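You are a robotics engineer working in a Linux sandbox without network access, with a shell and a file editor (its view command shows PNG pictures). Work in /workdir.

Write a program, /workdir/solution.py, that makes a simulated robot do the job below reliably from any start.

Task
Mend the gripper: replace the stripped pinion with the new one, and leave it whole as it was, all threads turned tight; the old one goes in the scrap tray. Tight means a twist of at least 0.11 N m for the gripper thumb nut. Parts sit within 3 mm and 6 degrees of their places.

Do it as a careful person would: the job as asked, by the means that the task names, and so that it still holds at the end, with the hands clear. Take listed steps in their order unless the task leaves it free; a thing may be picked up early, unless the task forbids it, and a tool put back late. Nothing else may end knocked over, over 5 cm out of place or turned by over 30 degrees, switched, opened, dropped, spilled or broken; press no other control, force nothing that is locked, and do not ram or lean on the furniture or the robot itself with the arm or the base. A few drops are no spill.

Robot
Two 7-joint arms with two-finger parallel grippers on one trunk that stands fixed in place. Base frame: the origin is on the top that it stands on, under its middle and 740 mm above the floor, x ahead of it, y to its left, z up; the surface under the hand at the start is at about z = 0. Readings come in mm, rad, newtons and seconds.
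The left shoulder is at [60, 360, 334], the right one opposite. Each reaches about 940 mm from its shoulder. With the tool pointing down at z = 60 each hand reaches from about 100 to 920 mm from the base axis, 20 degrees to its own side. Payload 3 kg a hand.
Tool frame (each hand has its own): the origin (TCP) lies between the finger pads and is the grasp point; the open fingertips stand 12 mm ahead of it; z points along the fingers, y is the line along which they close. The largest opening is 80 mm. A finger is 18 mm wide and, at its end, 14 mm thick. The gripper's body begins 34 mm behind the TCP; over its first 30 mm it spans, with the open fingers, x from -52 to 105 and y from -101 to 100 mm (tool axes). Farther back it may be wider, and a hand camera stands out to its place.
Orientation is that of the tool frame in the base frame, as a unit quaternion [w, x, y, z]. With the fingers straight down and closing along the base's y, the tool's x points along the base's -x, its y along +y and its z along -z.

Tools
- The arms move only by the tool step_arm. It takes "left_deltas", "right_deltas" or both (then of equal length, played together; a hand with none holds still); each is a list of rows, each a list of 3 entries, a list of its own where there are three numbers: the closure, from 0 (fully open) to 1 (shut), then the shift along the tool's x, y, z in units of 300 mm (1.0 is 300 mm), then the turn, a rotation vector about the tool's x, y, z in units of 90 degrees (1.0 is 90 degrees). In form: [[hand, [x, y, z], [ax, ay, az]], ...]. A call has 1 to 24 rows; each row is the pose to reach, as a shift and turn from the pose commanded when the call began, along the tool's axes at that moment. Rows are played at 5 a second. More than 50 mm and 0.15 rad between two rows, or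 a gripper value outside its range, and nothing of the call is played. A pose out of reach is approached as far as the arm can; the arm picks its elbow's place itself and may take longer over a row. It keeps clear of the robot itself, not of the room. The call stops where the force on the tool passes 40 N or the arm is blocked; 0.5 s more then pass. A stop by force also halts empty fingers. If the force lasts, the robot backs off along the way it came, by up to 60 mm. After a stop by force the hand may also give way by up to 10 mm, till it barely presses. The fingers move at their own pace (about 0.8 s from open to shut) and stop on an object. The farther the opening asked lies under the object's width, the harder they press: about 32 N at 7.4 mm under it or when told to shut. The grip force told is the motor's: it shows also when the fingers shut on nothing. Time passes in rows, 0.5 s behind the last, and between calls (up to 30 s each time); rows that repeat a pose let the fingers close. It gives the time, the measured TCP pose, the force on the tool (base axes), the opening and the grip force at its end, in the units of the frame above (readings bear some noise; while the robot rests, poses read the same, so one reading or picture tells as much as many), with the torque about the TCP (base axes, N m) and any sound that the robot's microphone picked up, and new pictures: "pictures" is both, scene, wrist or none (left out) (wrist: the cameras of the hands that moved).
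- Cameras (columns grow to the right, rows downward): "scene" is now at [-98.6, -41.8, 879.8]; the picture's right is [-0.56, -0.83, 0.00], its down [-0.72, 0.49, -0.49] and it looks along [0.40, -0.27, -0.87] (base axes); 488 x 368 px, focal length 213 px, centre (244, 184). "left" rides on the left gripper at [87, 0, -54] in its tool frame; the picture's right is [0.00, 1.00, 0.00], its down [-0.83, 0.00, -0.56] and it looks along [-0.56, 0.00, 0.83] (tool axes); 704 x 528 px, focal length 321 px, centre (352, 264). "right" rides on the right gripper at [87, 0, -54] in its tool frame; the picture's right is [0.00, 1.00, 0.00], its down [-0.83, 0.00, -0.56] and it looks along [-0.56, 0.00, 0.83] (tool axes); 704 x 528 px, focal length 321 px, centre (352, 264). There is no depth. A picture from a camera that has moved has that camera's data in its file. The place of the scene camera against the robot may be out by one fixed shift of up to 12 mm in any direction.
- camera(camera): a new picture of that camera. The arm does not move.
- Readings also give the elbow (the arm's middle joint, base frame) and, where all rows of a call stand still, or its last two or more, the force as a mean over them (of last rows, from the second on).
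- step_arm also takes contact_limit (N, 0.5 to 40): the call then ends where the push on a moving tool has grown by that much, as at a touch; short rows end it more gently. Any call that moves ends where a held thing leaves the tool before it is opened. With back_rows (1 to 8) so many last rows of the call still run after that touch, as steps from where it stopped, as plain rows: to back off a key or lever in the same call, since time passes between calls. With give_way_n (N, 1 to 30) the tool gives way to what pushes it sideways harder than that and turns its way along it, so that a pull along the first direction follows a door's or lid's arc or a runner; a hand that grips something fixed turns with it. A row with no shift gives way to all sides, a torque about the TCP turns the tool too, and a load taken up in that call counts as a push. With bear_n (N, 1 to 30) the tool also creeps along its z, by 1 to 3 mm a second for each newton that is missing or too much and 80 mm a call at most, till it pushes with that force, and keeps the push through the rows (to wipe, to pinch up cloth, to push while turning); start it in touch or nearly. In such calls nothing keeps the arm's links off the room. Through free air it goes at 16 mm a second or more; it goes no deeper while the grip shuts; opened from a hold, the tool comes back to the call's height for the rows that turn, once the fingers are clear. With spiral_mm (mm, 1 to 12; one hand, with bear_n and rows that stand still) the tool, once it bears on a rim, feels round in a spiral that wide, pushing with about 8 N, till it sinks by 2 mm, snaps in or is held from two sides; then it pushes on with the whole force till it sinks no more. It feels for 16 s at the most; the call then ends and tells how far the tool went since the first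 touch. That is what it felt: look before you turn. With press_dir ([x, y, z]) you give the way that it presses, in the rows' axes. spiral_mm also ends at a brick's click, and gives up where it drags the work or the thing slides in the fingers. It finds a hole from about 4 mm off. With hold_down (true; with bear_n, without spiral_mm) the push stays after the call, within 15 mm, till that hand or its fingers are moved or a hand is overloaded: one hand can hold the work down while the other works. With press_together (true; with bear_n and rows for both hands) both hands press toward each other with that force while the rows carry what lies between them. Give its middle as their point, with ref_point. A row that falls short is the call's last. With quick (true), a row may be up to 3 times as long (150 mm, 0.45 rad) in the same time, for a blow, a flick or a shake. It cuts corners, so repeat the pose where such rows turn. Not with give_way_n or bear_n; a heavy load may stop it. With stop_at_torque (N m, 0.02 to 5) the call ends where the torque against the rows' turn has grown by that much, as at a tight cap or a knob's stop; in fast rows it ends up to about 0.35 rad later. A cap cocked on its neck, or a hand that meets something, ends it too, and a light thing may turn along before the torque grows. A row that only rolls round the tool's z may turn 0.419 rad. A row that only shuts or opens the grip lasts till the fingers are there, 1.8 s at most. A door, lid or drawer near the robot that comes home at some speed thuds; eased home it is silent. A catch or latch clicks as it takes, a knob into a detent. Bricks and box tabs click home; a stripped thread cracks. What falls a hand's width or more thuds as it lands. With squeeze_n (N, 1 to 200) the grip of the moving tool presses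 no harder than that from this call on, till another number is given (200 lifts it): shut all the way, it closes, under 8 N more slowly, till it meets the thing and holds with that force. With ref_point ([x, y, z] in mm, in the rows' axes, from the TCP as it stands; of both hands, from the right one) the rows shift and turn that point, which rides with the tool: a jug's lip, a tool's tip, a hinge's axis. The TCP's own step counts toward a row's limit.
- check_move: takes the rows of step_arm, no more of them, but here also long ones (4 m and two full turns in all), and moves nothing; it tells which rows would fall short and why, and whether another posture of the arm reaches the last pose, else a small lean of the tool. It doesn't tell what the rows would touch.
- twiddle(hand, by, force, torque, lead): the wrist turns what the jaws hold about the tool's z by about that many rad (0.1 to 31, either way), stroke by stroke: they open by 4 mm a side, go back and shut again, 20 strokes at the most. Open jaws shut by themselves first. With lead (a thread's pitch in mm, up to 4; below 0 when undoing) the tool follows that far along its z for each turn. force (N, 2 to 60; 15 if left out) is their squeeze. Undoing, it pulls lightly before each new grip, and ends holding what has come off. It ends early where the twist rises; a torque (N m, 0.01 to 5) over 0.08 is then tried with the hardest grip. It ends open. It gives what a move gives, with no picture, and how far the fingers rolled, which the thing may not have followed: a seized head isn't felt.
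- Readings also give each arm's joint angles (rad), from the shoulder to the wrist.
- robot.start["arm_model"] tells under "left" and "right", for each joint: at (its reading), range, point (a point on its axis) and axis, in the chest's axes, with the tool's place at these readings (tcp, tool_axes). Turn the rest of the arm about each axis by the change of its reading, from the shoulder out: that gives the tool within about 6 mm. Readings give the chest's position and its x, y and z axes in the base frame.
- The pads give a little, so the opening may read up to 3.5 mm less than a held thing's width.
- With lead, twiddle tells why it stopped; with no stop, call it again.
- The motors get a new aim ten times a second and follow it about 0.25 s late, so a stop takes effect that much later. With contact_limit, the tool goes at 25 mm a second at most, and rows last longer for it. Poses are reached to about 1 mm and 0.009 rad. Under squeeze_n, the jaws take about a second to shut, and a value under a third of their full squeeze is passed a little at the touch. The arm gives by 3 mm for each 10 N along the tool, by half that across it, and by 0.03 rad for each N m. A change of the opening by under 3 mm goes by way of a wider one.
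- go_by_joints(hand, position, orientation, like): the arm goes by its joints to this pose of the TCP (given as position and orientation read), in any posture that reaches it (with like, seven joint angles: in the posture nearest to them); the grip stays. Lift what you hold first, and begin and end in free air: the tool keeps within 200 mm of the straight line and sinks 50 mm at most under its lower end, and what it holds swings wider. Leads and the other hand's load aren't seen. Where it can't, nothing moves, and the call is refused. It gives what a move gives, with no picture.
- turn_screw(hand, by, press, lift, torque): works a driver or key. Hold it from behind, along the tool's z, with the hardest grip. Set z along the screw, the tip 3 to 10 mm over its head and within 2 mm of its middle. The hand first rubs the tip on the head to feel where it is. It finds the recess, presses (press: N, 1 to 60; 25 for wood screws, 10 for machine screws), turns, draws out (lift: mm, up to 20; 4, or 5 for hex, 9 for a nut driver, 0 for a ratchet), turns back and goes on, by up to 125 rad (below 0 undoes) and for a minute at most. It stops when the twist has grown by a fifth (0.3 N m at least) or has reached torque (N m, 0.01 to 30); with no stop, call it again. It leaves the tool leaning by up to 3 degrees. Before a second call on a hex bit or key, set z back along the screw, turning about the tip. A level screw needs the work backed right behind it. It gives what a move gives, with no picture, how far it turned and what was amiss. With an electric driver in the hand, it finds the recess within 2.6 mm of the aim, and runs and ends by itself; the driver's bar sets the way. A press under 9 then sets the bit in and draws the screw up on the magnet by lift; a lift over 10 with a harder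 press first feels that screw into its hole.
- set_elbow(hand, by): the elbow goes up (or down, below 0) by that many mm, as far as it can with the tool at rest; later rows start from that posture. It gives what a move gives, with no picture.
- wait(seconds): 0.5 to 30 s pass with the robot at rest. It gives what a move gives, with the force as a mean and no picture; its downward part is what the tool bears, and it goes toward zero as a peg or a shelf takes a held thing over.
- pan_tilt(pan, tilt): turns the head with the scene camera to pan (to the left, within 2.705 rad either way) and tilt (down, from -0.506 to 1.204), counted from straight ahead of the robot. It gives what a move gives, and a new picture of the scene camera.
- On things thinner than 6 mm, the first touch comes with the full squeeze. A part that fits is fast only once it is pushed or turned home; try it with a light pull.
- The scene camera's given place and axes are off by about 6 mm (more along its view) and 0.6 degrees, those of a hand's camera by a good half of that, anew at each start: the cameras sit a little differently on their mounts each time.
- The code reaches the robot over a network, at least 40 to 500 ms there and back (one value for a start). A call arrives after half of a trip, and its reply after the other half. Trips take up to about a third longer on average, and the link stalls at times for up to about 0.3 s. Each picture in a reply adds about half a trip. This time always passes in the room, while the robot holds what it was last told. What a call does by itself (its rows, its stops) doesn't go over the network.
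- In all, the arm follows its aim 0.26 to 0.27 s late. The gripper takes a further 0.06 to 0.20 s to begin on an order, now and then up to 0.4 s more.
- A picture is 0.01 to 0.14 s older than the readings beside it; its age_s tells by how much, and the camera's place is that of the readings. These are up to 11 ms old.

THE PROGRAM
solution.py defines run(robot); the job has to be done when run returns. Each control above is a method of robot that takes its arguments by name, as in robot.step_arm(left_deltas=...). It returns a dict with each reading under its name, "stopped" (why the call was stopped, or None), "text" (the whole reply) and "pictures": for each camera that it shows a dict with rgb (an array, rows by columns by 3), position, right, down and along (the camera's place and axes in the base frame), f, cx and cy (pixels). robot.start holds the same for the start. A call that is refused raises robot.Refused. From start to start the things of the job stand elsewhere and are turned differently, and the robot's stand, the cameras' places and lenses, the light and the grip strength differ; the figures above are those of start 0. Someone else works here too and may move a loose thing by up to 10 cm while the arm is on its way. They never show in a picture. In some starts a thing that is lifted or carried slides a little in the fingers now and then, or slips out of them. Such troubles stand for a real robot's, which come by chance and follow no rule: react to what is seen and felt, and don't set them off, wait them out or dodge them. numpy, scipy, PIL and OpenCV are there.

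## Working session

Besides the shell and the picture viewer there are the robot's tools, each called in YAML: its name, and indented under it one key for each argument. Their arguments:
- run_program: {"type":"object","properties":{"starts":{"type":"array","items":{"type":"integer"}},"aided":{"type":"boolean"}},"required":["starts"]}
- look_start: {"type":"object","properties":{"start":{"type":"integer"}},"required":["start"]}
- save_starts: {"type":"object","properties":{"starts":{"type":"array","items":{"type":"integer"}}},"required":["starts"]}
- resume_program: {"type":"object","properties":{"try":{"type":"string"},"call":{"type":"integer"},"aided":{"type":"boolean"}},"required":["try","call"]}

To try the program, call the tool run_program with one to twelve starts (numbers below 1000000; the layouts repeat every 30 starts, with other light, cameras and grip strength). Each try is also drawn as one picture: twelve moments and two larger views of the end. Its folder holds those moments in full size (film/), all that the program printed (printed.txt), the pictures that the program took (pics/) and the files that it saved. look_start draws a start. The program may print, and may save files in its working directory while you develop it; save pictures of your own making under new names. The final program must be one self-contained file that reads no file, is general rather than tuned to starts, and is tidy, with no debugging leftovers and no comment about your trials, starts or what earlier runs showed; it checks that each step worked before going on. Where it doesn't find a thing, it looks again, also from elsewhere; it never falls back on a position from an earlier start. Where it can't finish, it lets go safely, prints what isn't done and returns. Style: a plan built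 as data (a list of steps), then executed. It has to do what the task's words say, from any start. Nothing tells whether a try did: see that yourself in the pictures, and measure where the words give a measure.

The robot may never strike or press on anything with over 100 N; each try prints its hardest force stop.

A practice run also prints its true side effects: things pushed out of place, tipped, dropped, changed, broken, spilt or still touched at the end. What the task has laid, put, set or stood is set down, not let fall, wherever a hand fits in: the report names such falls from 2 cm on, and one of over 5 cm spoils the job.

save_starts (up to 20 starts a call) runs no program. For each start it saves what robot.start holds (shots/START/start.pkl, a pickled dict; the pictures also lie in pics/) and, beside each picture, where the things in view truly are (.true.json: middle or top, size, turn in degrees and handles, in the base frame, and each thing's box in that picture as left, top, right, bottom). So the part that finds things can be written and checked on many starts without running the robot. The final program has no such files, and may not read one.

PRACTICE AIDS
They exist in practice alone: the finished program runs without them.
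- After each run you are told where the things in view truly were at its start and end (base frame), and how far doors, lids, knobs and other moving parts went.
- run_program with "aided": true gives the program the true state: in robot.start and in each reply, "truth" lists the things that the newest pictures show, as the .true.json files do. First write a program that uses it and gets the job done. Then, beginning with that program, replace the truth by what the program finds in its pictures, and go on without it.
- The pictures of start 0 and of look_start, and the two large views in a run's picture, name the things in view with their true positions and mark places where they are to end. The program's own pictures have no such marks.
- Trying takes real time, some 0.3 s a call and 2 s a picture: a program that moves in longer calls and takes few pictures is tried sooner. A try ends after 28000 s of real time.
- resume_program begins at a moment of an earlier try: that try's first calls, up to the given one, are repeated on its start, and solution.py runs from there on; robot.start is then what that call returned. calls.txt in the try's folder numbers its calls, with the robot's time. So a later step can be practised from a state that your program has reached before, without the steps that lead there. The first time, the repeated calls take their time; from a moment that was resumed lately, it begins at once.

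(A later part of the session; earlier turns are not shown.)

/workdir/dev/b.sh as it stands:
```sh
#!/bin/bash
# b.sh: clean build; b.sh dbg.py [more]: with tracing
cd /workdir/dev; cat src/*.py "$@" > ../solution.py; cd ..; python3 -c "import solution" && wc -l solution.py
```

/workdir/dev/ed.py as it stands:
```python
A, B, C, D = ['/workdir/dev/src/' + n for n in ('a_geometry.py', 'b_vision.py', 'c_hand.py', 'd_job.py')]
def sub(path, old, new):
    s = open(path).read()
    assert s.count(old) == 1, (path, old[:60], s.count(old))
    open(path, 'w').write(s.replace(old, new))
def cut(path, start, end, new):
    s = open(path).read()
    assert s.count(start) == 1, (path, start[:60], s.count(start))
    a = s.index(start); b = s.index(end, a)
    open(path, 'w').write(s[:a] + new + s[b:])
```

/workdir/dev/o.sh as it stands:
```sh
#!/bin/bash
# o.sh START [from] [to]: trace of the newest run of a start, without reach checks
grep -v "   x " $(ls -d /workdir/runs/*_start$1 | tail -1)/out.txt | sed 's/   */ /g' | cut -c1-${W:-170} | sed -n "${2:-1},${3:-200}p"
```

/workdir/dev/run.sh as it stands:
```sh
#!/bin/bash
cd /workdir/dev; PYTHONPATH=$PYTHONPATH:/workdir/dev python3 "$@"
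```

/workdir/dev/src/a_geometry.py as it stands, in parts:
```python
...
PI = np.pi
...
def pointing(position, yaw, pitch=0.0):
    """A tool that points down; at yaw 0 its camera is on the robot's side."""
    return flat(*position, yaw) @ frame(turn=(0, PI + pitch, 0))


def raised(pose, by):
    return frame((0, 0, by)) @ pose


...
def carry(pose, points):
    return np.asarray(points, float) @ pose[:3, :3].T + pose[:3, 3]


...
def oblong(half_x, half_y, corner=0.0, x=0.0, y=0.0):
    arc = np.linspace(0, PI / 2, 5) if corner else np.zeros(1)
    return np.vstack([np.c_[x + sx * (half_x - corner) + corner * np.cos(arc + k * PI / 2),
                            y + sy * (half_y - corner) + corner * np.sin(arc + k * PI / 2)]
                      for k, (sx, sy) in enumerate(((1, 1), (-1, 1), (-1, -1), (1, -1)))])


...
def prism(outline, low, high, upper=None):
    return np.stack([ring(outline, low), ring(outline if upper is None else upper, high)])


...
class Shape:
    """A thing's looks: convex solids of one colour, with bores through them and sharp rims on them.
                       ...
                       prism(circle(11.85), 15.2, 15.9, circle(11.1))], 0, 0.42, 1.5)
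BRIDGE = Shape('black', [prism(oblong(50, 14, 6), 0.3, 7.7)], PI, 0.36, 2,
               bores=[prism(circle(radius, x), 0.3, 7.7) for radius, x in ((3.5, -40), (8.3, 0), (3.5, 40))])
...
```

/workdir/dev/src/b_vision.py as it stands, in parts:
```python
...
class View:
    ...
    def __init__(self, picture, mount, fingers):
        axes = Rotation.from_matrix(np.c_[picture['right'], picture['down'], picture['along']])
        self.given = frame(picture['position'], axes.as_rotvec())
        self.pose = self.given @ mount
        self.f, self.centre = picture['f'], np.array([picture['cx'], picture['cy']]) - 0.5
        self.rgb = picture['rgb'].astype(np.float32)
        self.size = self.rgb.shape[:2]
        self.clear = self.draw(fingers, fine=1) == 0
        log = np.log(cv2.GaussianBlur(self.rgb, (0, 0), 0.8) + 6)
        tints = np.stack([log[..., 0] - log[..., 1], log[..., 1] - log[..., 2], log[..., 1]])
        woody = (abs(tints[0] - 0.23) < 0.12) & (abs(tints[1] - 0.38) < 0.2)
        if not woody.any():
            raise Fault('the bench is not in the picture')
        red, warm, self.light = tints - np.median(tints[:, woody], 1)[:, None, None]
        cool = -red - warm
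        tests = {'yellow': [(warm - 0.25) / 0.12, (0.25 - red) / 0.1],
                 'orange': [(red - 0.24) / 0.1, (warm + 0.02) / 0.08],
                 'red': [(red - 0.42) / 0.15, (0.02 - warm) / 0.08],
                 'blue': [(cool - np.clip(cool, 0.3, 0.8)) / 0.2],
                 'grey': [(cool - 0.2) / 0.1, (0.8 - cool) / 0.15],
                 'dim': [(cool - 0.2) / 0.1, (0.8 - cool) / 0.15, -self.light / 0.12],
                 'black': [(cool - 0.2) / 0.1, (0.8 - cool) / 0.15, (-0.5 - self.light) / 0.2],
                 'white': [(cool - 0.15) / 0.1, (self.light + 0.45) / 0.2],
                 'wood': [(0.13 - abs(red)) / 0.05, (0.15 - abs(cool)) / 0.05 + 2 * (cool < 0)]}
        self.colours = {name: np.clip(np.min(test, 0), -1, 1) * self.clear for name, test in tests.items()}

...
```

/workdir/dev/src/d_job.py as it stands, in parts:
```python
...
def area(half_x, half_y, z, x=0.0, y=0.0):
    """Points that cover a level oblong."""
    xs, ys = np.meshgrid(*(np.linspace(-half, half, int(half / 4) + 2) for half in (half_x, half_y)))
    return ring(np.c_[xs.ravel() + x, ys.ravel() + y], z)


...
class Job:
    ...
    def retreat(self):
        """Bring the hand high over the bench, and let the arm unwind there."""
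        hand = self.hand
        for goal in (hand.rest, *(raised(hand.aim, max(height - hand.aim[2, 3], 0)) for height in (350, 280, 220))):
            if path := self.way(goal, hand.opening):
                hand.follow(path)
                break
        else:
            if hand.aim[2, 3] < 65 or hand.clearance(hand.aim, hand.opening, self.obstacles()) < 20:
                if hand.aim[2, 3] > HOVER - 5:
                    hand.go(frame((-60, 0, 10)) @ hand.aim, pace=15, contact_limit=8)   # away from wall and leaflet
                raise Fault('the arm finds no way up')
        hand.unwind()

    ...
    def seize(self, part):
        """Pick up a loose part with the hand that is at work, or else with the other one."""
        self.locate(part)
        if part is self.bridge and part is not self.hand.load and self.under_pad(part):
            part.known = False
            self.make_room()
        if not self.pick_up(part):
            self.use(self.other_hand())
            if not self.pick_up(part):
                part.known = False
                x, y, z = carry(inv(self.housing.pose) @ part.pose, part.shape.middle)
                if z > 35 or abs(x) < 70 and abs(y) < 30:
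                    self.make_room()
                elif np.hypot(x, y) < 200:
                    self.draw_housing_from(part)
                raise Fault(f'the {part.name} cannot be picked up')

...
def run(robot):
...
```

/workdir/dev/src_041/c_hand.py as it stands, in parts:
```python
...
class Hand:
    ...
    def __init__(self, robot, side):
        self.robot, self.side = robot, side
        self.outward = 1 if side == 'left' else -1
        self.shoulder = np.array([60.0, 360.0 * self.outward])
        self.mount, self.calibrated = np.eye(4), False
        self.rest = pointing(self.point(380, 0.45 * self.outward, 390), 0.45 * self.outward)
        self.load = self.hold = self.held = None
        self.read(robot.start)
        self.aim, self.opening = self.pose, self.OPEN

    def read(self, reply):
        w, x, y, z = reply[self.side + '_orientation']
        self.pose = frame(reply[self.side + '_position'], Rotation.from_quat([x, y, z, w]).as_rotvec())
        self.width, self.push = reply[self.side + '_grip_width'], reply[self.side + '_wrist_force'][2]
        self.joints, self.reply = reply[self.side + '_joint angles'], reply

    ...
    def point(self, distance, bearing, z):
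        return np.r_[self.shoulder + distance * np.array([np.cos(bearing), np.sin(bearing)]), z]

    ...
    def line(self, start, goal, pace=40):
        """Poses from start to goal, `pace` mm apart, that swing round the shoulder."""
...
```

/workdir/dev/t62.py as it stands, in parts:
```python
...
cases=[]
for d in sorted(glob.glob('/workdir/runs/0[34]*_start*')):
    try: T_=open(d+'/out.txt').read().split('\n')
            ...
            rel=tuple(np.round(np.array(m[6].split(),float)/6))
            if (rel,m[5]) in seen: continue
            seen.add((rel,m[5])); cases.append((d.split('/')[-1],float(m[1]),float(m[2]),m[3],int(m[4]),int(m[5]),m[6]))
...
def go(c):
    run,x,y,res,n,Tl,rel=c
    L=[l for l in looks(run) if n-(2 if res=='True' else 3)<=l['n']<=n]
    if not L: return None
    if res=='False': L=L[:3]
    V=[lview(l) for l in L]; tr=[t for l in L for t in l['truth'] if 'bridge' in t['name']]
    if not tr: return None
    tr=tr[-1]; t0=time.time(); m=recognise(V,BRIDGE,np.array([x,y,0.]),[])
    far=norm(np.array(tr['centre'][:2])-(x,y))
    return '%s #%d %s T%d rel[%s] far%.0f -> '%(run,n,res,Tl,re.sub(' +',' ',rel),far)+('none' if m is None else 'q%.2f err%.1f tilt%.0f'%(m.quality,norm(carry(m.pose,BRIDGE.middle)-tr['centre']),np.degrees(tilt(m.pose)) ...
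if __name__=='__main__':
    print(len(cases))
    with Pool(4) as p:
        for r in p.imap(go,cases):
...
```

```bash
cd /workdir/dev; cat > e48.py <<'E'
from ed import *
sub(A,"BRIDGE = Shape('black', [prism(oblong(50, 14, 6), 0.3, 7.7)], PI, 0.36, 2,","BRIDGE = Shape('dark', [prism(oblong(50, 14, 6), 0.3, 7.7)], PI, 0.3, 2,")
sub(B,"""                 'black': [""","""                 'dark': [(cool - 0.2) / 0.1, (0.8 - cool) / 0.15, (-0.1 - self.light) / 0.4],
                 'black': [""")
sub(C,"self.rest = pointing(self.point(380, 0.45 * self.outward, 390), 0.45 * self.outward)","self.rest = pointing(self.point(380, 1.2 * self.outward, 390), 1.2 * self.outward)")
sub(D,'''"""Bring the hand high over the bench, and let the arm unwind there."""
        hand = self.hand
        for goal in (hand.rest, *(raised(hand.aim, max(height - hand.aim[2, 3], 0)) for height in (350, 280, 220))):
''','''"""Bring the hand up and out to the side, as far from the wall as it will go, and let the arm unwind there."""
        hand = self.hand
        overhead = [raised(hand.aim, max(height - hand.aim[2, 3], 0)) for height in (350, 280, 220)]
        for goal in hand.line(overhead[0], hand.rest)[::-4] + overhead:
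''')
sub(D,"elif np.hypot(x, y) < 200:","elif np.hypot(x, y) < 150:")
E
./run.sh e48.py; sed -i "s#runs/0\[34\]\*_start\*#runs/0[34]*_start*#; s/with Pool(4)/with Pool(2)/" t62.py
python3 - <<'E'
s=open('/workdir/dev/t62.py').read()
s=s.replace("np.array([x,y,0.]),[])","np.array([x,y,0.]),list(carry(L[-1]['housing'],area(55,15,10))))")
s=s.replace("            if (rel,m[5]) in seen: continue","            if (rel,m[5]) in seen or norm(np.array(m[6].split(),float)[:2])>110: continue")
s=s.replace("    if res=='False': L=L[:3]\n","")
s=s.replace("return '%s #%d %s T%d rel[%s] far%.0f -> '%(run,n,res,Tl,re.sub(' +',' ',rel),far)","return '%s #%d %s T%d [%s] '%(run.replace('start',''),n,res[0],Tl,re.sub('[ .]+',' ',rel))").replace("+' %.0fs'%(time.time()-t0)","")
open('/workdir/dev/t62.py','w').write(s)
E
OMP_NUM_THREADS=1 timeout 570 ./run.sh t62.py | paste - - 
```

```text
66	030_10 #25 F T90 [-27 20 60 ] none
030_10 #41 T T90 [-28 21 60 ] q0.40 err1.5 tilt90	030_6 #24 T T0 [ 1 -5 71 ] q0.56 err1.4 tilt0
030_9 #26 T T180 [27 0 51 ] q0.62 err0.7 tilt0	032_10 #25 F T8 [ 1 -15 67 ] q0.39 err1.8 tilt7
032_10 #43 T T35 [-31 -71 32 ] q0.52 err1.1 tilt34	032_6 #24 T T180 [ -31 -105 4 ] q0.63 err1.3 tilt0
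032_6 #34 T T90 [-24 -98 14 ] q0.37 err7.7 tilt66	032_9 #25 T T180 [26 1 51 ] q0.62 err1.0 tilt0
033_10 #30 T T8 [ 0 14 68 ] q0.47 err0.9 tilt8	033_10 #41 T T8 [ -0 -31 69 ] q0.39 err1.3 tilt8
033_10 #50 F T17 [ 0 -45 53 ] q0.34 err1.8 tilt17	033_10 #68 T T0 [-29 -75 4 ] q0.62 err0.8 tilt1
033_6 #28 T T0 [ 53 -92 4 ] q0.72 err1.0 tilt0	033_6 #32 T T0 [ 53 -93 4 ] q0.70 err0.7 tilt0
033_6 #43 T T0 [-18 -87 4 ] q0.74 err1.4 tilt1	033_6 #57 T T180 [27 4 51 ] q0.61 err1.4 tilt1
033_9 #28 T T0 [ 1 0 51 ] q0.43 err0.5 tilt3	033_9 #33 T T61 [-8 1 63 ] q0.41 err0.9 tilt61
036_9 #3 T T61 [-8 2 63 ] q0.38 err0.8 tilt61	038_1211 #31 T T0 [ 19 -21 51 ] q0.47 err0.5 tilt1
038_1212 #27 T T0 [-42 -56 4 ] q0.45 err0.8 tilt4	038_1212 #78 F T0 [-36 -57 4 ] q0.38 err4.6 tilt17
038_1212 #147 F T0 [-29 -59 4 ] q0.38 err3.5 tilt15	041_1260 #34 T T0 [ 0 0 51 ] q0.38 err0.6 tilt2
041_1260 #39 T T180 [ 44 -83 4 ] q0.77 err0.7 tilt1	041_1260 #47 T T180 [-0 0 51 ] q0.36 err0.2 tilt2
041_1260 #52 T T0 [25 0 51 ] q0.43 err1.0 tilt0	041_1262 #30 T T180 [ -20 -102 4 ] q0.67 err1.0 tilt1
041_1265 #28 T T180 [ 39 -80 4 ] q0.61 err1.1 tilt1	041_1265 #51 T T8 [ -1 -21 68 ] q0.50 err0.6 tilt8
041_1265 #59 T T0 [ 0 0 51 ] q0.44 err0.4 tilt1	041_1268 #30 F T90 [ 19 -18 61 ] q0.39 err0.1 tilt90
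041_1272 #32 T T8 [ 0 -14 67 ] q0.46 err0.6 tilt7	041_1272 #40 T T0 [-26 80 4 ] q0.74 err0.3 tilt0
041_1272 #48 T T180 [-26 -2 51 ] q0.60 err0.8 tilt0	041_1272 #66 T T0 [ 57 -72 4 ] q0.63 err0.9 tilt1
041_1280 #28 T T180 [-44 -91 4 ] q0.66 err0.7 tilt1	041_1284 #33 F T90 [15 -0 61 ] q0.36 err1.5 tilt91
041_1284 #54 F T90 [16 -0 61 ] q0.33 err0.7 tilt91	042_1262 #3 T T180 [ -20 -102 4 ] q0.66 err1.1 tilt1
043_1284 #3 T T90 [15 -0 61 ] q0.42 err1.6 tilt90	044_1212 #31 T T180 [-24 -8 51 ] q0.52 err0.7 tilt1
044_1212 #37 T T180 [-23 -9 51 ] q0.67 err0.5 tilt1	044_1212 #55 T T180 [-1 2 71 ] q0.50 err0.5 tilt0
044_1262 #30 T T27 [ -1 -97 27 ] q0.57 err0.8 tilt27	044_1262 #51 T T8 [ -0 -30 69 ] q0.43 err0.7 tilt8
044_1268 #34 T T0 [ 1 2 71 ] q0.49 err0.3 tilt0	044_1268 #54 T T163 [ 0 -44 53 ] q0.49 err0.1 tilt17
044_1271 #32 T T0 [ 1 0 51 ] q0.40 err0.6 tilt0	044_1271 #37 T T8 [ 0 28 69 ] q0.48 err1.0 tilt8
044_1272 #32 T T33 [-18 -13 58 ] q0.47 err0.3 tilt33	044_1272 #38 T T0 [-20 -14 51 ] q0.58 err0.3 tilt1
044_1272 #44 F T0 [-5 3 89 ] q0.22 err115.2 tilt28	044_1272 #47 T T0 [-25 -75 4 ] q0.66 err1.0 tilt0
044_1273 #34 T T0 [-1 3 71 ] q0.45 err1.5 tilt1	044_1273 #203 F T9 [-1 1 59 ] q0.25 err2.2 tilt10
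044_1275 #34 T T0 [-1 0 51 ] q0.42 err0.7 tilt2	044_1276 #32 T T28 [-37 -77 27 ] q0.73 err1.1 tilt27
044_1276 #41 T T0 [-20 -26 51 ] q0.44 err0.6 tilt0	044_1276 #56 T T0 [ 0 -1 51 ] q0.41 err0.8 tilt1
044_1280 #30 T T90 [-32 -91 14 ] q0.79 err0.6 tilt90	044_1280 #41 T T0 [-1 1 51 ] q0.44 err0.9 tilt3
044_1280 #46 T T0 [-0 3 71 ] q0.49 err0.3 tilt1	044_1284 #35 T T0 [-0 -0 51 ] q0.37 err0.8 tilt0
044_1284 #40 T T0 [ 18 -87 4 ] q0.64 err0.8 tilt2	
```

```bash
cd /workdir/dev; ./b.sh dbg.py; cp -r src src_045
```

```text
1910 solution.py
```

run_program:
  starts: [1290,1292,1293,1295,1296,1297,1298,1299,1300,1301,1302,1303]
  aided: true

```text
start 1290: the program ran to its end; ended at 1434 s after 966 calls; force stops 0; side effects: none; picture: runs/045_start1290/film.png
truly, at the start (base frame, mm): gripper housing middle [319.0, -293.0, 33.0], turned -58.0 degrees; gripper jaw middle [319.0, -309.0, 65.0], turned -58.0 degrees; gripper jaw middle [319.0, -277.0, 65.0], turned 122.0 degrees; pinion middle [313.0, -39.0, 12.0], turned 91.0 degrees; bearing bridge middle [319.0, -293.0, 51.0], turned -58.0 degrees; gripper thumb nut middle [285.0, -314.0, 63.0], turned -58.0 degrees; gripper thumb nut middle [353.0, -272.0, 63.0], turned -58.0 degrees; stripped pinion middle [319.0, -293.0, 48.0], turned -58.0 degrees; grip scrap tray top [344.0, -510.0, 4.0], turned -80.0 degrees; gripper leaflet middle [579.0, -127.0, 133.0], turned -93.0 degrees; pinion board middle [384.0, 56.0, 7.0], turned -117.0 degrees; scrap tray middle [344.0, -510.0, 12.0], turned -80.0 degrees
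truly, at the end (base frame, mm): gripper housing middle [320.0, -293.0, 33.0], turned -58.0 degrees; gripper jaw middle [320.0, -309.0, 65.0], turned -58.0 degrees; gripper jaw middle [320.0, -278.0, 65.0], turned 122.0 degrees; pinion middle [320.0, -293.0, 48.0], turned 60.0 degrees; bearing bridge middle [320.0, -293.0, 51.0], turned -58.0 degrees; gripper thumb nut middle [286.0, -314.0, 63.0], turned 69.0 degrees; gripper thumb nut middle [354.0, -272.0, 63.0], turned 36.0 degrees; stripped pinion middle [338.0, -486.0, 16.0], turned -81.0 degrees; grip scrap tray top [344.0, -510.0, 4.0], turned -80.0 degrees
The gripper is mended, and the stripped pinion is in the scrap tray.

start 1292: the program ran to its end; ended at 1616 s after 1025 calls; force stops 0; side effects: none; picture: runs/045_start1292/film.png
truly, at the start (base frame, mm): gripper housing middle [309.0, -117.0, 33.0], turned -106.0 degrees; gripper jaw middle [297.0, -128.0, 65.0], turned -106.0 degrees; gripper jaw middle [320.0, -107.0, 65.0], turned 74.0 degrees; bearing bridge middle [309.0, -117.0, 51.0], turned -106.0 degrees; gripper thumb nut middle [347.0, -128.0, 63.0], turned -106.0 degrees; stripped pinion middle [309.0, -117.0, 48.0], turned -106.0 degrees; grip scrap tray top [146.0, -136.0, 4.0], turned -8.0 degrees; gripper leaflet middle [553.0, -140.0, 133.0], turned -92.0 degrees; pinion board middle [344.0, 151.0, 7.0], turned -100.0 degrees
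truly, at the end (base frame, mm): gripper housing middle [308.0, -118.0, 33.0], turned -106.0 degrees; gripper jaw middle [297.0, -128.0, 65.0], turned -106.0 degrees; gripper jaw middle [319.0, -108.0, 65.0], turned 74.0 degrees; pinion middle [308.0, -118.0, 48.0], turned 72.0 degrees; bearing bridge middle [308.0, -118.0, 51.0], turned -106.0 degrees; gripper thumb nut middle [269.0, -107.0, 63.0], turned 15.0 degrees; gripper thumb nut middle [346.0, -129.0, 63.0], turned 83.0 degrees; stripped pinion middle [129.0, -136.0, 16.0], turned -99.0 degrees; grip scrap tray top [146.0, -136.0, 4.0], turned -8.0 degrees
Could not set the gripper straight, where the hand has room: the fingers met something on their way down
The gripper is mended, and the stripped pinion is in the scrap tray.

start 1293: the program ran to its end; ended at 1228 s after 984 calls; force stops 0; side effects: none; picture: runs/045_start1293/film.png
truly, at the start (base frame, mm): gripper housing middle [317.0, 46.0, 33.0], turned -77.0 degrees; gripper jaw middle [312.0, 31.0, 65.0], turned -77.0 degrees; gripper jaw middle [322.0, 61.0, 65.0], turned 103.0 degrees; pinion middle [313.0, 392.0, 12.0], turned 135.0 degrees; bearing bridge middle [317.0, 46.0, 51.0], turned -77.0 degrees; gripper thumb nut middle [278.0, 37.0, 63.0], turned -77.0 degrees; gripper thumb nut middle [356.0, 55.0, 63.0], turned -77.0 degrees; grip scrap tray top [389.0, -225.0, 4.0], turned -95.0 degrees; gripper leaflet middle [591.0, 64.0, 133.0], turned -83.0 degrees; scrap tray middle [389.0, -225.0, 12.0], turned -95.0 degrees; pinion board middle [370.0, 282.0, 7.0], turned -94.0 degrees
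truly, at the end (base frame, mm): gripper housing middle [317.0, 45.0, 33.0], turned -77.0 degrees; gripper jaw middle [313.0, 31.0, 65.0], turned -77.0 degrees; gripper jaw middle [322.0, 59.0, 65.0], turned 103.0 degrees; pinion middle [318.0, 45.0, 48.0], turned -170.0 degrees; bearing bridge middle [318.0, 45.0, 51.0], turned -77.0 degrees; gripper thumb nut middle [278.0, 36.0, 63.0], turned 106.0 degrees; gripper thumb nut middle [356.0, 54.0, 63.0], turned 85.0 degrees; stripped pinion middle [390.0, -209.0, 16.0], turned -95.0 degrees; grip scrap tray top [389.0, -225.0, 4.0], turned -95.0 degrees
The gripper is mended, and the stripped pinion is in the scrap tray.

start 1295: the program ran to its end; ended at 1328 s after 898 calls; force stops 0; side effects: none; picture: runs/045_start1295/film.png
truly, at the start (base frame, mm): gripper housing middle [281.0, 36.0, 33.0], turned -87.0 degrees; gripper jaw middle [274.0, 22.0, 65.0], turned -87.0 degrees; gripper jaw middle [288.0, 50.0, 65.0], turned 93.0 degrees; pinion middle [451.0, 9.0, 12.0], turned 89.0 degrees; bearing bridge middle [281.0, 36.0, 51.0], turned -87.0 degrees; gripper thumb nut middle [241.0, 34.0, 63.0], turned -87.0 degrees; gripper thumb nut middle [321.0, 38.0, 63.0], turned -87.0 degrees; grip scrap tray top [295.0, -174.0, 4.0], turned -60.0 degrees; gripper leaflet middle [599.0, 38.0, 133.0], turned -92.0 degrees; pinion board middle [407.0, 287.0, 7.0], turned -103.0 degrees; scrap tray middle [295.0, -174.0, 12.0], turned -60.0 degrees
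truly, at the end (base frame, mm): gripper housing middle [281.0, 35.0, 33.0], turned -87.0 degrees; gripper jaw middle [274.0, 21.0, 65.0], turned -87.0 degrees; gripper jaw middle [288.0, 48.0, 65.0], turned 93.0 degrees; pinion middle [281.0, 35.0, 48.0], turned 149.0 degrees; bearing bridge middle [281.0, 36.0, 51.0], turned -87.0 degrees; gripper thumb nut middle [241.0, 33.0, 63.0], turned 31.0 degrees; gripper thumb nut middle [321.0, 37.0, 63.0], turned 77.0 degrees; stripped pinion middle [287.0, -158.0, 16.0], turned -90.0 degrees; grip scrap tray top [295.0, -174.0, 4.0], turned -60.0 degrees
The gripper is mended, and the stripped pinion is in the scrap tray.

start 1296: the program ran to its end; ended at 1231 s after 886 calls; force stops 0; side effects: none; picture: runs/045_start1296/film.png
truly, at the start (base frame, mm): gripper housing middle [248.0, 20.0, 33.0], turned -105.0 degrees; gripper jaw middle [237.0, 9.0, 65.0], turned -105.0 degrees; gripper jaw middle [260.0, 31.0, 65.0], turned 75.0 degrees; pinion middle [374.0, 96.0, 12.0], turned -120.0 degrees; bearing bridge middle [248.0, 20.0, 51.0], turned -105.0 degrees; gripper thumb nut middle [210.0, 30.0, 63.0], turned -105.0 degrees; grip scrap tray top [331.0, -148.0, 4.0], turned 80.0 degrees; gripper leaflet middle [605.0, -72.0, 133.0], turned -82.0 degrees; scrap tray middle [331.0, -148.0, 12.0], turned 80.0 degrees; pinion board middle [363.0, 233.0, 7.0], turned -75.0 degrees
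truly, at the end (base frame, mm): gripper housing middle [247.0, 18.0, 33.0], turned -105.0 degrees; gripper jaw middle [236.0, 8.0, 65.0], turned -105.0 degrees; gripper jaw middle [258.0, 29.0, 65.0], turned 74.0 degrees; pinion middle [247.0, 18.0, 48.0], turned -48.0 degrees; bearing bridge middle [247.0, 18.0, 51.0], turned -106.0 degrees; gripper thumb nut middle [208.0, 29.0, 63.0], turned 32.0 degrees; gripper thumb nut middle [285.0, 8.0, 63.0], turned 83.0 degrees; stripped pinion middle [329.0, -163.0, 16.0], turned -99.0 degrees; grip scrap tray top [331.0, -148.0, 4.0], turned 80.0 degrees
The gripper is mended, and the stripped pinion is in the scrap tray.

start 1297: the program ran to its end; ended at 1489 s after 990 calls; force stops 0; side effects: none; picture: runs/045_start1297/film.png
truly, at the start (base frame, mm): gripper housing middle [337.0, 62.0, 33.0], turned -112.0 degrees; gripper jaw middle [325.0, 52.0, 65.0], turned -112.0 degrees; gripper jaw middle [350.0, 71.0, 65.0], turned 68.0 degrees; pinion middle [147.0, 83.0, 12.0], turned -45.0 degrees; bearing bridge middle [337.0, 62.0, 51.0], turned -112.0 degrees; gripper thumb nut middle [375.0, 47.0, 63.0], turned -112.0 degrees; grip scrap tray top [255.0, -108.0, 4.0], turned -30.0 degrees; gripper leaflet middle [555.0, 12.0, 133.0], turned -89.0 degrees; pinion board middle [301.0, 231.0, 7.0], turned -115.0 degrees; scrap tray middle [255.0, -108.0, 12.0], turned -30.0 degrees
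truly, at the end (base frame, mm): gripper housing middle [337.0, 62.0, 33.0], turned -112.0 degrees; gripper jaw middle [324.0, 52.0, 65.0], turned -112.0 degrees; gripper jaw middle [349.0, 71.0, 65.0], turned 68.0 degrees; pinion middle [337.0, 62.0, 48.0], turned -25.0 degrees; bearing bridge middle [337.0, 62.0, 51.0], turned 68.0 degrees; gripper thumb nut middle [300.0, 77.0, 63.0], turned 51.0 degrees; gripper thumb nut middle [374.0, 46.0, 63.0], turned 47.0 degrees; stripped pinion middle [240.0, -96.0, 16.0], turned -121.0 degrees; grip scrap tray top [255.0, -108.0, 4.0], turned -30.0 degrees
Could not put on the bearing bridge: the bearing bridge slipped out of the fingers
The gripper is mended, and the stripped pinion is in the scrap tray.

start 1298: the program ran to its end; ended at 1107 s after 1004 calls; force stops 0; side effects: none; picture: runs/045_start1298/film.png
truly, at the start (base frame, mm): gripper housing middle [333.0, -118.0, 33.0], turned -81.0 degrees; gripper jaw middle [327.0, -133.0, 65.0], turned -81.0 degrees; gripper jaw middle [338.0, -104.0, 65.0], turned 99.0 degrees; pinion middle [278.0, 67.0, 20.0], turned 168.0 degrees; bearing bridge middle [333.0, -118.0, 51.0], turned -81.0 degrees; gripper thumb nut middle [372.0, -112.0, 63.0], turned -81.0 degrees; stripped pinion middle [333.0, -118.0, 48.0], turned -81.0 degrees; grip scrap tray top [255.0, -387.0, 4.0], turned -68.0 degrees; pinion board middle [313.0, 97.0, 7.0], turned -100.0 degrees; gripper leaflet middle [540.0, -232.0, 133.0], turned -91.0 degrees; scrap tray middle [255.0, -387.0, 12.0], turned -68.0 degrees
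truly, at the end (base frame, mm): gripper housing middle [333.0, -118.0, 33.0], turned -81.0 degrees; gripper jaw middle [327.0, -131.0, 65.0], turned -81.0 degrees; gripper jaw middle [339.0, -102.0, 65.0], turned 99.0 degrees; pinion middle [333.0, -117.0, 48.0], turned 127.0 degrees; bearing bridge middle [333.0, -118.0, 51.0], turned -81.0 degrees; gripper thumb nut middle [293.0, -124.0, 63.0], turned 39.0 degrees; gripper thumb nut middle [372.0, -111.0, 63.0], turned 85.0 degrees; stripped pinion middle [261.0, -402.0, 16.0], turned -129.0 degrees; grip scrap tray top [255.0, -387.0, 4.0], turned -68.0 degrees
Could not put the stripped pinion in the scrap tray: a pose was out of reach
The gripper is mended, and the stripped pinion is in the scrap tray.

start 1299: the program ran to its end; ended at 1071 s after 946 calls; force stops 0; side effects: none; picture: runs/045_start1299/film.png
truly, at the start (base frame, mm): gripper housing middle [285.0, 74.0, 33.0], turned -132.0 degrees; gripper jaw middle [270.0, 70.0, 65.0], turned -132.0 degrees; gripper jaw middle [300.0, 79.0, 65.0], turned 48.0 degrees; pinion middle [471.0, 136.0, 12.0], turned -60.0 degrees; bearing bridge middle [285.0, 74.0, 51.0], turned -132.0 degrees; gripper thumb nut middle [256.0, 101.0, 63.0], turned -132.0 degrees; grip scrap tray top [326.0, -187.0, 4.0], turned -99.0 degrees; gripper leaflet middle [616.0, 54.0, 133.0], turned -87.0 degrees; pinion board middle [400.0, 300.0, 7.0], turned -97.0 degrees; scrap tray middle [326.0, -187.0, 12.0], turned -99.0 degrees
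truly, at the end (base frame, mm): gripper housing middle [285.0, 75.0, 33.0], turned -131.0 degrees; gripper jaw middle [270.0, 70.0, 65.0], turned -131.0 degrees; gripper jaw middle [299.0, 79.0, 65.0], turned 49.0 degrees; pinion middle [285.0, 75.0, 48.0], turned -43.0 degrees; bearing bridge middle [285.0, 74.0, 51.0], turned -132.0 degrees; gripper thumb nut middle [255.0, 101.0, 63.0], turned 33.0 degrees; gripper thumb nut middle [315.0, 48.0, 63.0], turned 45.0 degrees; stripped pinion middle [329.0, -169.0, 16.0], turned -129.0 degrees; grip scrap tray top [326.0, -187.0, 4.0], turned -99.0 degrees
The gripper is mended, and the stripped pinion is in the scrap tray.

start 1300: the program ran to its end; ended at 1451 s after 1042 calls; force stops 0; side effects: none; picture: runs/045_start1300/film.png
truly, at the start (base frame, mm): gripper housing middle [329.0, 56.0, 33.0], turned -73.0 degrees; gripper jaw middle [325.0, 41.0, 65.0], turned -73.0 degrees; gripper jaw middle [333.0, 71.0, 65.0], turned 107.0 degrees; pinion middle [197.0, 106.0, 12.0], turned -105.0 degrees; bearing bridge middle [329.0, 56.0, 51.0], turned -73.0 degrees; gripper thumb nut middle [367.0, 68.0, 63.0], turned -73.0 degrees; grip scrap tray top [292.0, -160.0, 4.0], turned -57.0 degrees; gripper leaflet middle [547.0, 37.0, 133.0], turned -86.0 degrees; scrap tray middle [292.0, -160.0, 12.0], turned -57.0 degrees; pinion board middle [296.0, 337.0, 7.0], turned -79.0 degrees
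truly, at the end (base frame, mm): gripper housing middle [329.0, 56.0, 33.0], turned -73.0 degrees; gripper jaw middle [325.0, 42.0, 65.0], turned -73.0 degrees; gripper jaw middle [332.0, 72.0, 65.0], turned 107.0 degrees; pinion middle [328.0, 56.0, 48.0], turned -45.0 degrees; bearing bridge middle [328.0, 56.0, 51.0], turned -73.0 degrees; gripper thumb nut middle [290.0, 44.0, 63.0], turned 114.0 degrees; gripper thumb nut middle [367.0, 68.0, 63.0], turned 87.0 degrees; stripped pinion middle [281.0, -144.0, 16.0], turned -56.0 degrees; grip scrap tray top [292.0, -160.0, 4.0], turned -57.0 degrees
Could not tighten the first thumb nut: the first thumb nut does not come tight
The gripper is mended, and the stripped pinion is in the scrap tray.

start 1301: the program ran to its end; ended at 1138 s after 932 calls; force stops 0; side effects: none; picture: runs/045_start1301/film.png
truly, at the start (base frame, mm): gripper housing middle [322.0, -161.0, 33.0], turned -144.0 degrees; gripper jaw middle [307.0, -162.0, 65.0], turned -144.0 degrees; gripper jaw middle [338.0, -159.0, 65.0], turned 36.0 degrees; pinion middle [261.0, 44.0, 17.0], turned -114.0 degrees; bearing bridge middle [322.0, -161.0, 51.0], turned -144.0 degrees; grip scrap tray top [323.0, -404.0, 4.0], turned -61.0 degrees; gripper leaflet middle [550.0, -230.0, 133.0], turned -90.0 degrees; scrap tray middle [323.0, -404.0, 12.0], turned -61.0 degrees; pinion board middle [306.0, 85.0, 7.0], turned -74.0 degrees
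truly, at the end (base frame, mm): gripper housing middle [322.0, -160.0, 33.0], turned -144.0 degrees; gripper jaw middle [307.0, -163.0, 65.0], turned -144.0 degrees; gripper jaw middle [337.0, -159.0, 65.0], turned 36.0 degrees; pinion middle [322.0, -161.0, 48.0], turned -174.0 degrees; bearing bridge middle [322.0, -161.0, 51.0], turned -144.0 degrees; gripper thumb nut middle [298.0, -128.0, 63.0], turned -20.0 degrees; gripper thumb nut middle [346.0, -193.0, 63.0], turned 41.0 degrees; grip scrap tray top [323.0, -404.0, 4.0], turned -61.0 degrees
The gripper is mended, and the stripped pinion is in the scrap tray.

start 1302: the program ran to its end; ended at 1254 s after 982 calls; force stops 0; side effects: none; picture: runs/045_start1302/film.png
truly, at the start (base frame, mm): gripper housing middle [305.0, -65.0, 33.0], turned -104.0 degrees; gripper jaw middle [294.0, -76.0, 65.0], turned -104.0 degrees; gripper jaw middle [316.0, -54.0, 65.0], turned 76.0 degrees; pinion middle [105.0, -154.0, 12.0], turned -27.0 degrees; bearing bridge middle [305.0, -65.0, 51.0], turned -104.0 degrees; gripper thumb nut middle [344.0, -75.0, 63.0], turned -104.0 degrees; grip scrap tray top [265.0, -397.0, 4.0], turned -103.0 degrees; gripper leaflet middle [503.0, -140.0, 133.0], turned -92.0 degrees; scrap tray middle [265.0, -397.0, 12.0], turned -103.0 degrees; pinion board middle [302.0, 141.0, 7.0], turned -108.0 degrees
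truly, at the end (base frame, mm): gripper housing middle [306.0, -66.0, 33.0], turned -104.0 degrees; gripper jaw middle [295.0, -78.0, 65.0], turned -104.0 degrees; gripper jaw middle [317.0, -55.0, 65.0], turned 76.0 degrees; pinion middle [306.0, -66.0, 48.0], turned -76.0 degrees; bearing bridge middle [306.0, -66.0, 51.0], turned -104.0 degrees; gripper thumb nut middle [267.0, -57.0, 63.0], turned 4.0 degrees; gripper thumb nut middle [345.0, -76.0, 63.0], turned 59.0 degrees; grip scrap tray top [265.0, -397.0, 4.0], turned -103.0 degrees
Could not take off the bearing bridge: the bearing bridge slipped out of the fingers
Could not take off the bearing bridge: the bearing bridge slipped out of the fingers
Could not put the stripped pinion in the scrap tray: a pose was out of reach
The gripper is mended, and the stripped pinion is in the scrap tray.

start 1303: the program ran to its end; ended at 1476 s after 1013 calls; force stops 0; side effects: none; picture: runs/045_start1303/film.png
truly, at the start (base frame, mm): gripper housing middle [123.0, 126.0, 33.0], turned -146.0 degrees; gripper jaw middle [107.0, 125.0, 65.0], turned -146.0 degrees; gripper jaw middle [139.0, 127.0, 65.0], turned 34.0 degrees; pinion middle [414.0, 248.0, 12.0], turned 130.0 degrees; bearing bridge middle [123.0, 126.0, 51.0], turned -146.0 degrees; gripper thumb nut middle [101.0, 159.0, 63.0], turned -146.0 degrees; gripper thumb nut middle [145.0, 93.0, 63.0], turned -146.0 degrees; grip scrap tray top [362.0, 102.0, 4.0], turned -78.0 degrees; gripper leaflet middle [591.0, 205.0, 133.0], turned -95.0 degrees; pinion board middle [362.0, 426.0, 7.0], turned -59.0 degrees; scrap tray middle [362.0, 102.0, 12.0], turned -78.0 degrees
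truly, at the end (base frame, mm): gripper housing middle [124.0, 125.0, 33.0], turned -146.0 degrees; gripper jaw middle [109.0, 125.0, 65.0], turned -146.0 degrees; gripper jaw middle [140.0, 127.0, 65.0], turned 34.0 degrees; pinion middle [124.0, 125.0, 48.0], turned 154.0 degrees; bearing bridge middle [124.0, 125.0, 51.0], turned -146.0 degrees; gripper thumb nut middle [101.0, 158.0, 63.0], turned 30.0 degrees; gripper thumb nut middle [146.0, 92.0, 63.0], turned 22.0 degrees; stripped pinion middle [359.0, 120.0, 16.0], turned -143.0 degrees; grip scrap tray top [362.0, 102.0, 4.0], turned -78.0 degrees
Could not put the stripped pinion in the scrap tray: the stripped pinion does not come out
The gripper is mended, and the stripped pinion is in the scrap tray.
```

```bash
cd /workdir/dev; python3 sm.py 045 | cut -c1-420; for s in 1292 1298 1300 1303; do echo "== $s"; ./o.sh $s 1 900 | grep -B9 -m1 FAULT | cut -c1-175; done
```

```text
start1290 L J[-0.2 0.1] SLIDE [toftn] +10 [tostn] +4 SLIDE -12 J[-0.4 0.4] JOINTS JOINTS J[-0.5 0.5] e rub:pinp@61.9 J[-1. -0.4] e [softn] -6 [sostn] [tftn] [tstn] J[-0.9 -0.1] SLIDE +5 JOINTS 1431.3s  (-0.0 -0.2 0.0 y-0.1 t0)
start1292 L J[ 0. -0.2] [toftn] +4 [tostn] +9 SLIDE -12 J[-0. -0.1] J[-0.5 -0.1] rub:pinp@63.1 J[-1.5 -1. ] rub:pobb@59.0 [softn] -6 rub:sostn@77.2 [sostn] -10 SLIDE F! JOINTS e SLIDE +16 [tftn] +7 [tstn] -9 J[-3.6 -2.4] shift J[-1.1 -1.8] shift J[-1. -0.4] SLIDE JOINTS 1613.1s  (-1.3 0.3 0.0 y0.2 t0)
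start1293 R e J[ 0. -0.1] e [toftn] e +8 [tostn] +6 SLIDE -14 J[-0.5 -0.7] e J[-0.5 -0.7] e e rub:pinp@63.2 J[-1.4 -1. ] e rub:softn@76.3 e e [softn] [sostn] [tftn] [tstn] J[-2.6 -4.3] shift J[-2.5 -1.6] shift J[-0.6 -1.5] shift J[-0.6 -0.7] SLIDE JOINTS 1224.7s  (-0.4 -0.0 0.0 y0.1 t0)
start1295 R e J[ 0.4 -0.3] e [toftn] e [tostn] +4 e e J[ 1.3 -1.6] e J[ 0.2 -0.6] rub:pinp@62.2 J[-0.5 -0.9] e rub:pobb@62.0 rub:pobb@60.5 [softn] rub:sostn@77.3 [sostn] [tftn] +8 [tstn] -12 J[-0.2 -1.8] shift J[-0.5 -0.3] SLIDE e JOINTS 1325.6s  (-1.1 -0.2 0.0 y-0.3 t0)
start1296 R J[-0.1 -0.2] [toftn] e +19 SLIDE -19 [tostn] e J[ 0.2 -0.4] J[ 0.2 -0.5] rub:pinp@61.9 J[-1.1 -0.8] rub:pobb@60.1 rub:softn@76.9 e e [softn] rub:sostn@76.9 [sostn] -3 [tftn] [tstn] J[-0.1 -1.7] shift J[ 0.1 -1. ] SLIDE JOINTS 1228.6s  (-1.9 1.4 0.0 y-0.0 t0)
start1297 R J[ 0.1 -0. ] [toftn] +7 [tostn 2.4] +3 SLIDE -10 J[ 0.2 -0.8] J[ 0.3 -0.7] rub:pinp@62.6 J[-1.3 -0.8] DROP DROP F! JOINTS JOINTS e rub:pobb@64.7 rub:pobb@64.2 rub:pobb@63.7 rub:pobb@62.9 rub:pobb@62.0 rub:softn@75.8 [softn] -3 rub:sostn@75.9 e [sostn] [tftn] [tstn] J[-0.9 -2. ] shift J[-0.7 0.2] SLIDE +5 JOINTS 1486.2s  (-0.5 0.4 0.0 y-0.2 t0)
start1298 L J[ 0.2 -0.1] SLIDE [toftn] [tostn] +3 J[-0.4 -0.7] F! JOINTS e JOINTS e J[-0.5 -0.7] rub:pinp@64.2 J[-1.7 -1.5] [softn] -4 rub:sostn@77.3 [sostn] e [tftn] [tstn] J[-2. -1.3] shift J[ 0.5 -1.3] SLIDE JOINTS 1103.8s  (0.8 0.1 0.0 y0.1 t0)
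start1299 R J[-0.5 0.1] [toftn] e +10 [tostn] SLIDE -11 J[-0.4 -0.5] J[-0.5 -0.7] J[-0.5 -0.8] rub:pobb@59.7 rub:softn@77.1 [softn] rub:sostn@75.1 [sostn] -15 SLIDE +14 [tftn] [tstn] J[-1.7 -0.2] SLIDE JOINTS 1069.6s  (0.3 0.4 0.0 y0.5 t0)
start1300 R J[ 0.1 -0.2] [toftn] +6 [tostn] +5 SLIDE -11 J[ 1.3 -0.9] J[ 1.2 -0.9] J[ 0.8 -0.8] e rub:softn@76.9 [softn] [sostn] [tftn] F! JOINTS e +10 e [tftn] e e e e e JOINTS e -9 e [tstn] e JOINTS e J[-2.3 -1.7] shift e e J[ 0.6 -1.4] e JOINTS e SLIDE JOINTS 1449.4s  (-0.2 0.1 0.0 y0.1 t0)
start1301 L J[-0.3 -0. ] [toftn] [tostn] +10 SLIDE -10 J[-0.5 0.8] J[-0.5 0.5] JOINTS e e JOINTS e rub:pinp@63.1 J[-1. -0.8] [softn] e [sostn] -5 [tftn] [tstn] J[-0.6 0.3] SLIDE JOINTS 1135.4s  (-0.1 0.7 0.0 y-0.1 t0)
start1302 L J[-0.1 -0.2] SLIDE [toftn] [tostn] e +5 J[-1.5 -1.4] DROP F! JOINTS e DROP DROP F! JOINTS e F! JOINTS e J[-1.8 -1.2] shift J[-0. -1.4] rub:pinp@62.4 J[-1.8 -1.5] e [softn] e e [sostn] e -3 [tftn] [tstn] J[-1.6 -2.1] shift J[-1.6 -0.2] shift J[ 0.4 -0.1] SLIDE JOINTS 1252.0s  (-0.6 -1.3 0.0 y0.4 t0)
start1303 R J[-0.1 0.2] SLIDE [toftn] +4 [tostn] e e +5 J[-0.7 -1.7] SLIDE -10 F! JOINTS J[-0.8 -1.9] shift J[-1.1 0.4] rub:pinp@62.1 J[-0.7 -0.6] rub:pobb@59.8 rub:softn@77.8 [softn] -5 rub:sostn@76.9 [sostn] -9 SLIDE +14 [tftn] [tstn] -4 J[ 0.5 -0.8] SLIDE +6 JOINTS 1473.6s  (-0.3 -1.4 0.0 y0.1 t0)
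== 1292
1074.3 c641 check_seat second thumb nut . -> -0.40 q0.94 #57 err[ 0.2 0.6 -0.1] y0 T0
1099.6 c672 span -2.8..0.4 top 76.6 z 78.4
1258.9 c742 ! {'stop_at_torque': 0.09} row 12 (left hand): the torque grew by the amount a [346.2, -133.4, 71.5] yaw -0.95 F [0.1, 0.5, 1.7] w 22.6
1263.3 c745 STEP set the gripper straight, where the hand has room [0.81, 0.361, 0.234]
1263.3 c745 arrange 
1267.4 c749 track gripper housing . -> True q0.66 #58 (313.6 -111.9 0.0 y58.2 t0) err[ 0.6 0.1 -0. ] y0 T0 jaws[-11.5, 7.9]
1267.4 c749 slide_housing (308.7 -117.3 0.0 y74.1 t0)
1274.6 c757 track gripper housing . -> True q0.69 #59 (313.4 -112.0 0.0 y58.1 t0) err[ 0.4 0. -0. ] y0 T0 jaws[-11.3, 8.1]
1285.2 c764 ! {'contact_limit': 5} row 9 (left hand): the force on the tool changed by [338.4, -126.4, 65.2] yaw -0.55 F [0.6, -0.2, 1.3] w 35.4
1285.2 c764 FAULT set the gripper straight, where the hand has room the fingers met something on their way down [0.892, 0.496, 0.148, 2.169, -0.161, 0.487, 0.613]
== 1298
 436.9 c359 STEP set the gripper straight, where the hand has room [1.227, 0.428, -0.717]
 436.9 c359 arrange 
 441.0 c363 track gripper housing . -> True q0.77 #31 (313.0 -120.5 0.0 y101.0 t0) err[-0. 0.5 0. ] y-0 T0 jaws[-13.3, 12.3]
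 441.0 c363 STEP put the stripped pinion in the scrap tray [1.857, 0.408, -0.763]
 441.0 c363 scrap stripped pinion
 441.0 c363 take_out stripped pinion
 445.1 c367 track gripper housing . -> True q0.72 #32 (313.0 -120.5 0.0 y101.0 t0) err[-0. 0.5 0. ] y0 T0 jaws[-13.2, 12.3]
 459.6 c380 lift stripped pinion (313.0 -120.5 36.0 y101.0 t0) -> None w14.9 hold[-0.2 0. 26.2] inhand0 lean0
 463.6 c383 ! {} [242.3, -272.6, 81.0] yaw -0.81 F [-0.2, -0.3, -0.5] w 14.9
 463.6 c383 FAULT put the stripped pinion in the scrap tray a pose was out of reach [1.712, 0.742, -0.466, 1.758, 0.463, 0.754, 0.197]
== 1300
1102.9 c750 tighten first thumb nut
1102.9 c750 install first thumb nut
1107.7 c754 track gripper housing . -> True q0.68 #59 (326.5 55.8 0.0 y104.6 t0) err[-0.5 -1.2 -0. ] y-0 T0 jaws[-10.3, 14.5]
1107.7 c754 check_seat first thumb nut . -> -6.02 q0.99 #59 err[-1.2 -1.2 5.9] y0 T0
1123.2 c781 span -0.6..2.6 top 71.0 z 72.4
1131.7 c787 ! {'stop_at_torque': 0.18} [288.1, 46.9, 70.8] yaw 0.84 F [-1.3, -1.8, 9.4] w 23.0
1140.3 c792 ! {'stop_at_torque': 0.09} row 2 (right hand): the torque grew by the amount a [287.2, 46.2, 71.3] yaw 2.56 F [0.6, 0.8, -0.2] w 23.3
1158.8 c802 ! {'stop_at_torque': 0.09} row 2 (right hand): the torque grew by the amount a [288.9, 45.5, 71.0] yaw 2.54 F [-0.4, -0.8, -0.3] w 23.3
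1177.5 c812 ! {'stop_at_torque': 0.09} row 2 (right hand): the torque grew by the amount a [287.5, 46.2, 71.4] yaw 2.59 F [0.2, 0.3, 0.7] w 23.5
1179.9 c814 FAULT tighten the first thumb nut the first thumb nut does not come tight [0.88, 0.291, 0.157, 2.503, -0.126, 0.354, -1.442]
== 1303
 555.0 c361 track gripper housing . -> True q0.69 #33 (136.1 88.6 0.0 y43.5 t0) err[ 1.1 -0.4 -0. ] y-0 T0 jaws[-11.3, 12.4]
 576.4 c378 track gripper housing . -> True q0.72 #34 (134.6 87.3 0.0 y33.7 t0) err[0.6 0.3 0. ] y-0 T0 jaws[-12.3, 12.4]
 576.4 c378 STEP put the stripped pinion in the scrap tray [0.759, 0.103, 0.628]
 576.4 c378 scrap stripped pinion
 576.4 c378 take_out stripped pinion
 582.1 c382 track gripper housing . -> True q0.67 #35 (134.3 87.4 0.0 y33.6 t0) err[ 0.3 0.4 -0. ] y-0 T0 jaws[-12.2, 12.5]
 600.0 c396 ! {'contact_limit': 2.5} row 3 (right hand): the force on the tool changed b [134.6, 87.9, 68.1] yaw -3.09 F [-0.2, -0.8, -0.5] w 15.0
 601.5 c397 ! {'contact_limit': 5} row 2 (right hand): the force on the tool changed b [135.5, 87.7, 62.9] yaw -3.08 F [0.1, 0.0, 0.2] w 15.0
 604.8 c399 let_go -> None 
 604.8 c399 FAULT put the stripped pinion in the scrap tray the stripped pinion does not come out [0.663, 0.127, 0.716, 2.55, -0.176, 0.501, -1.676]
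```

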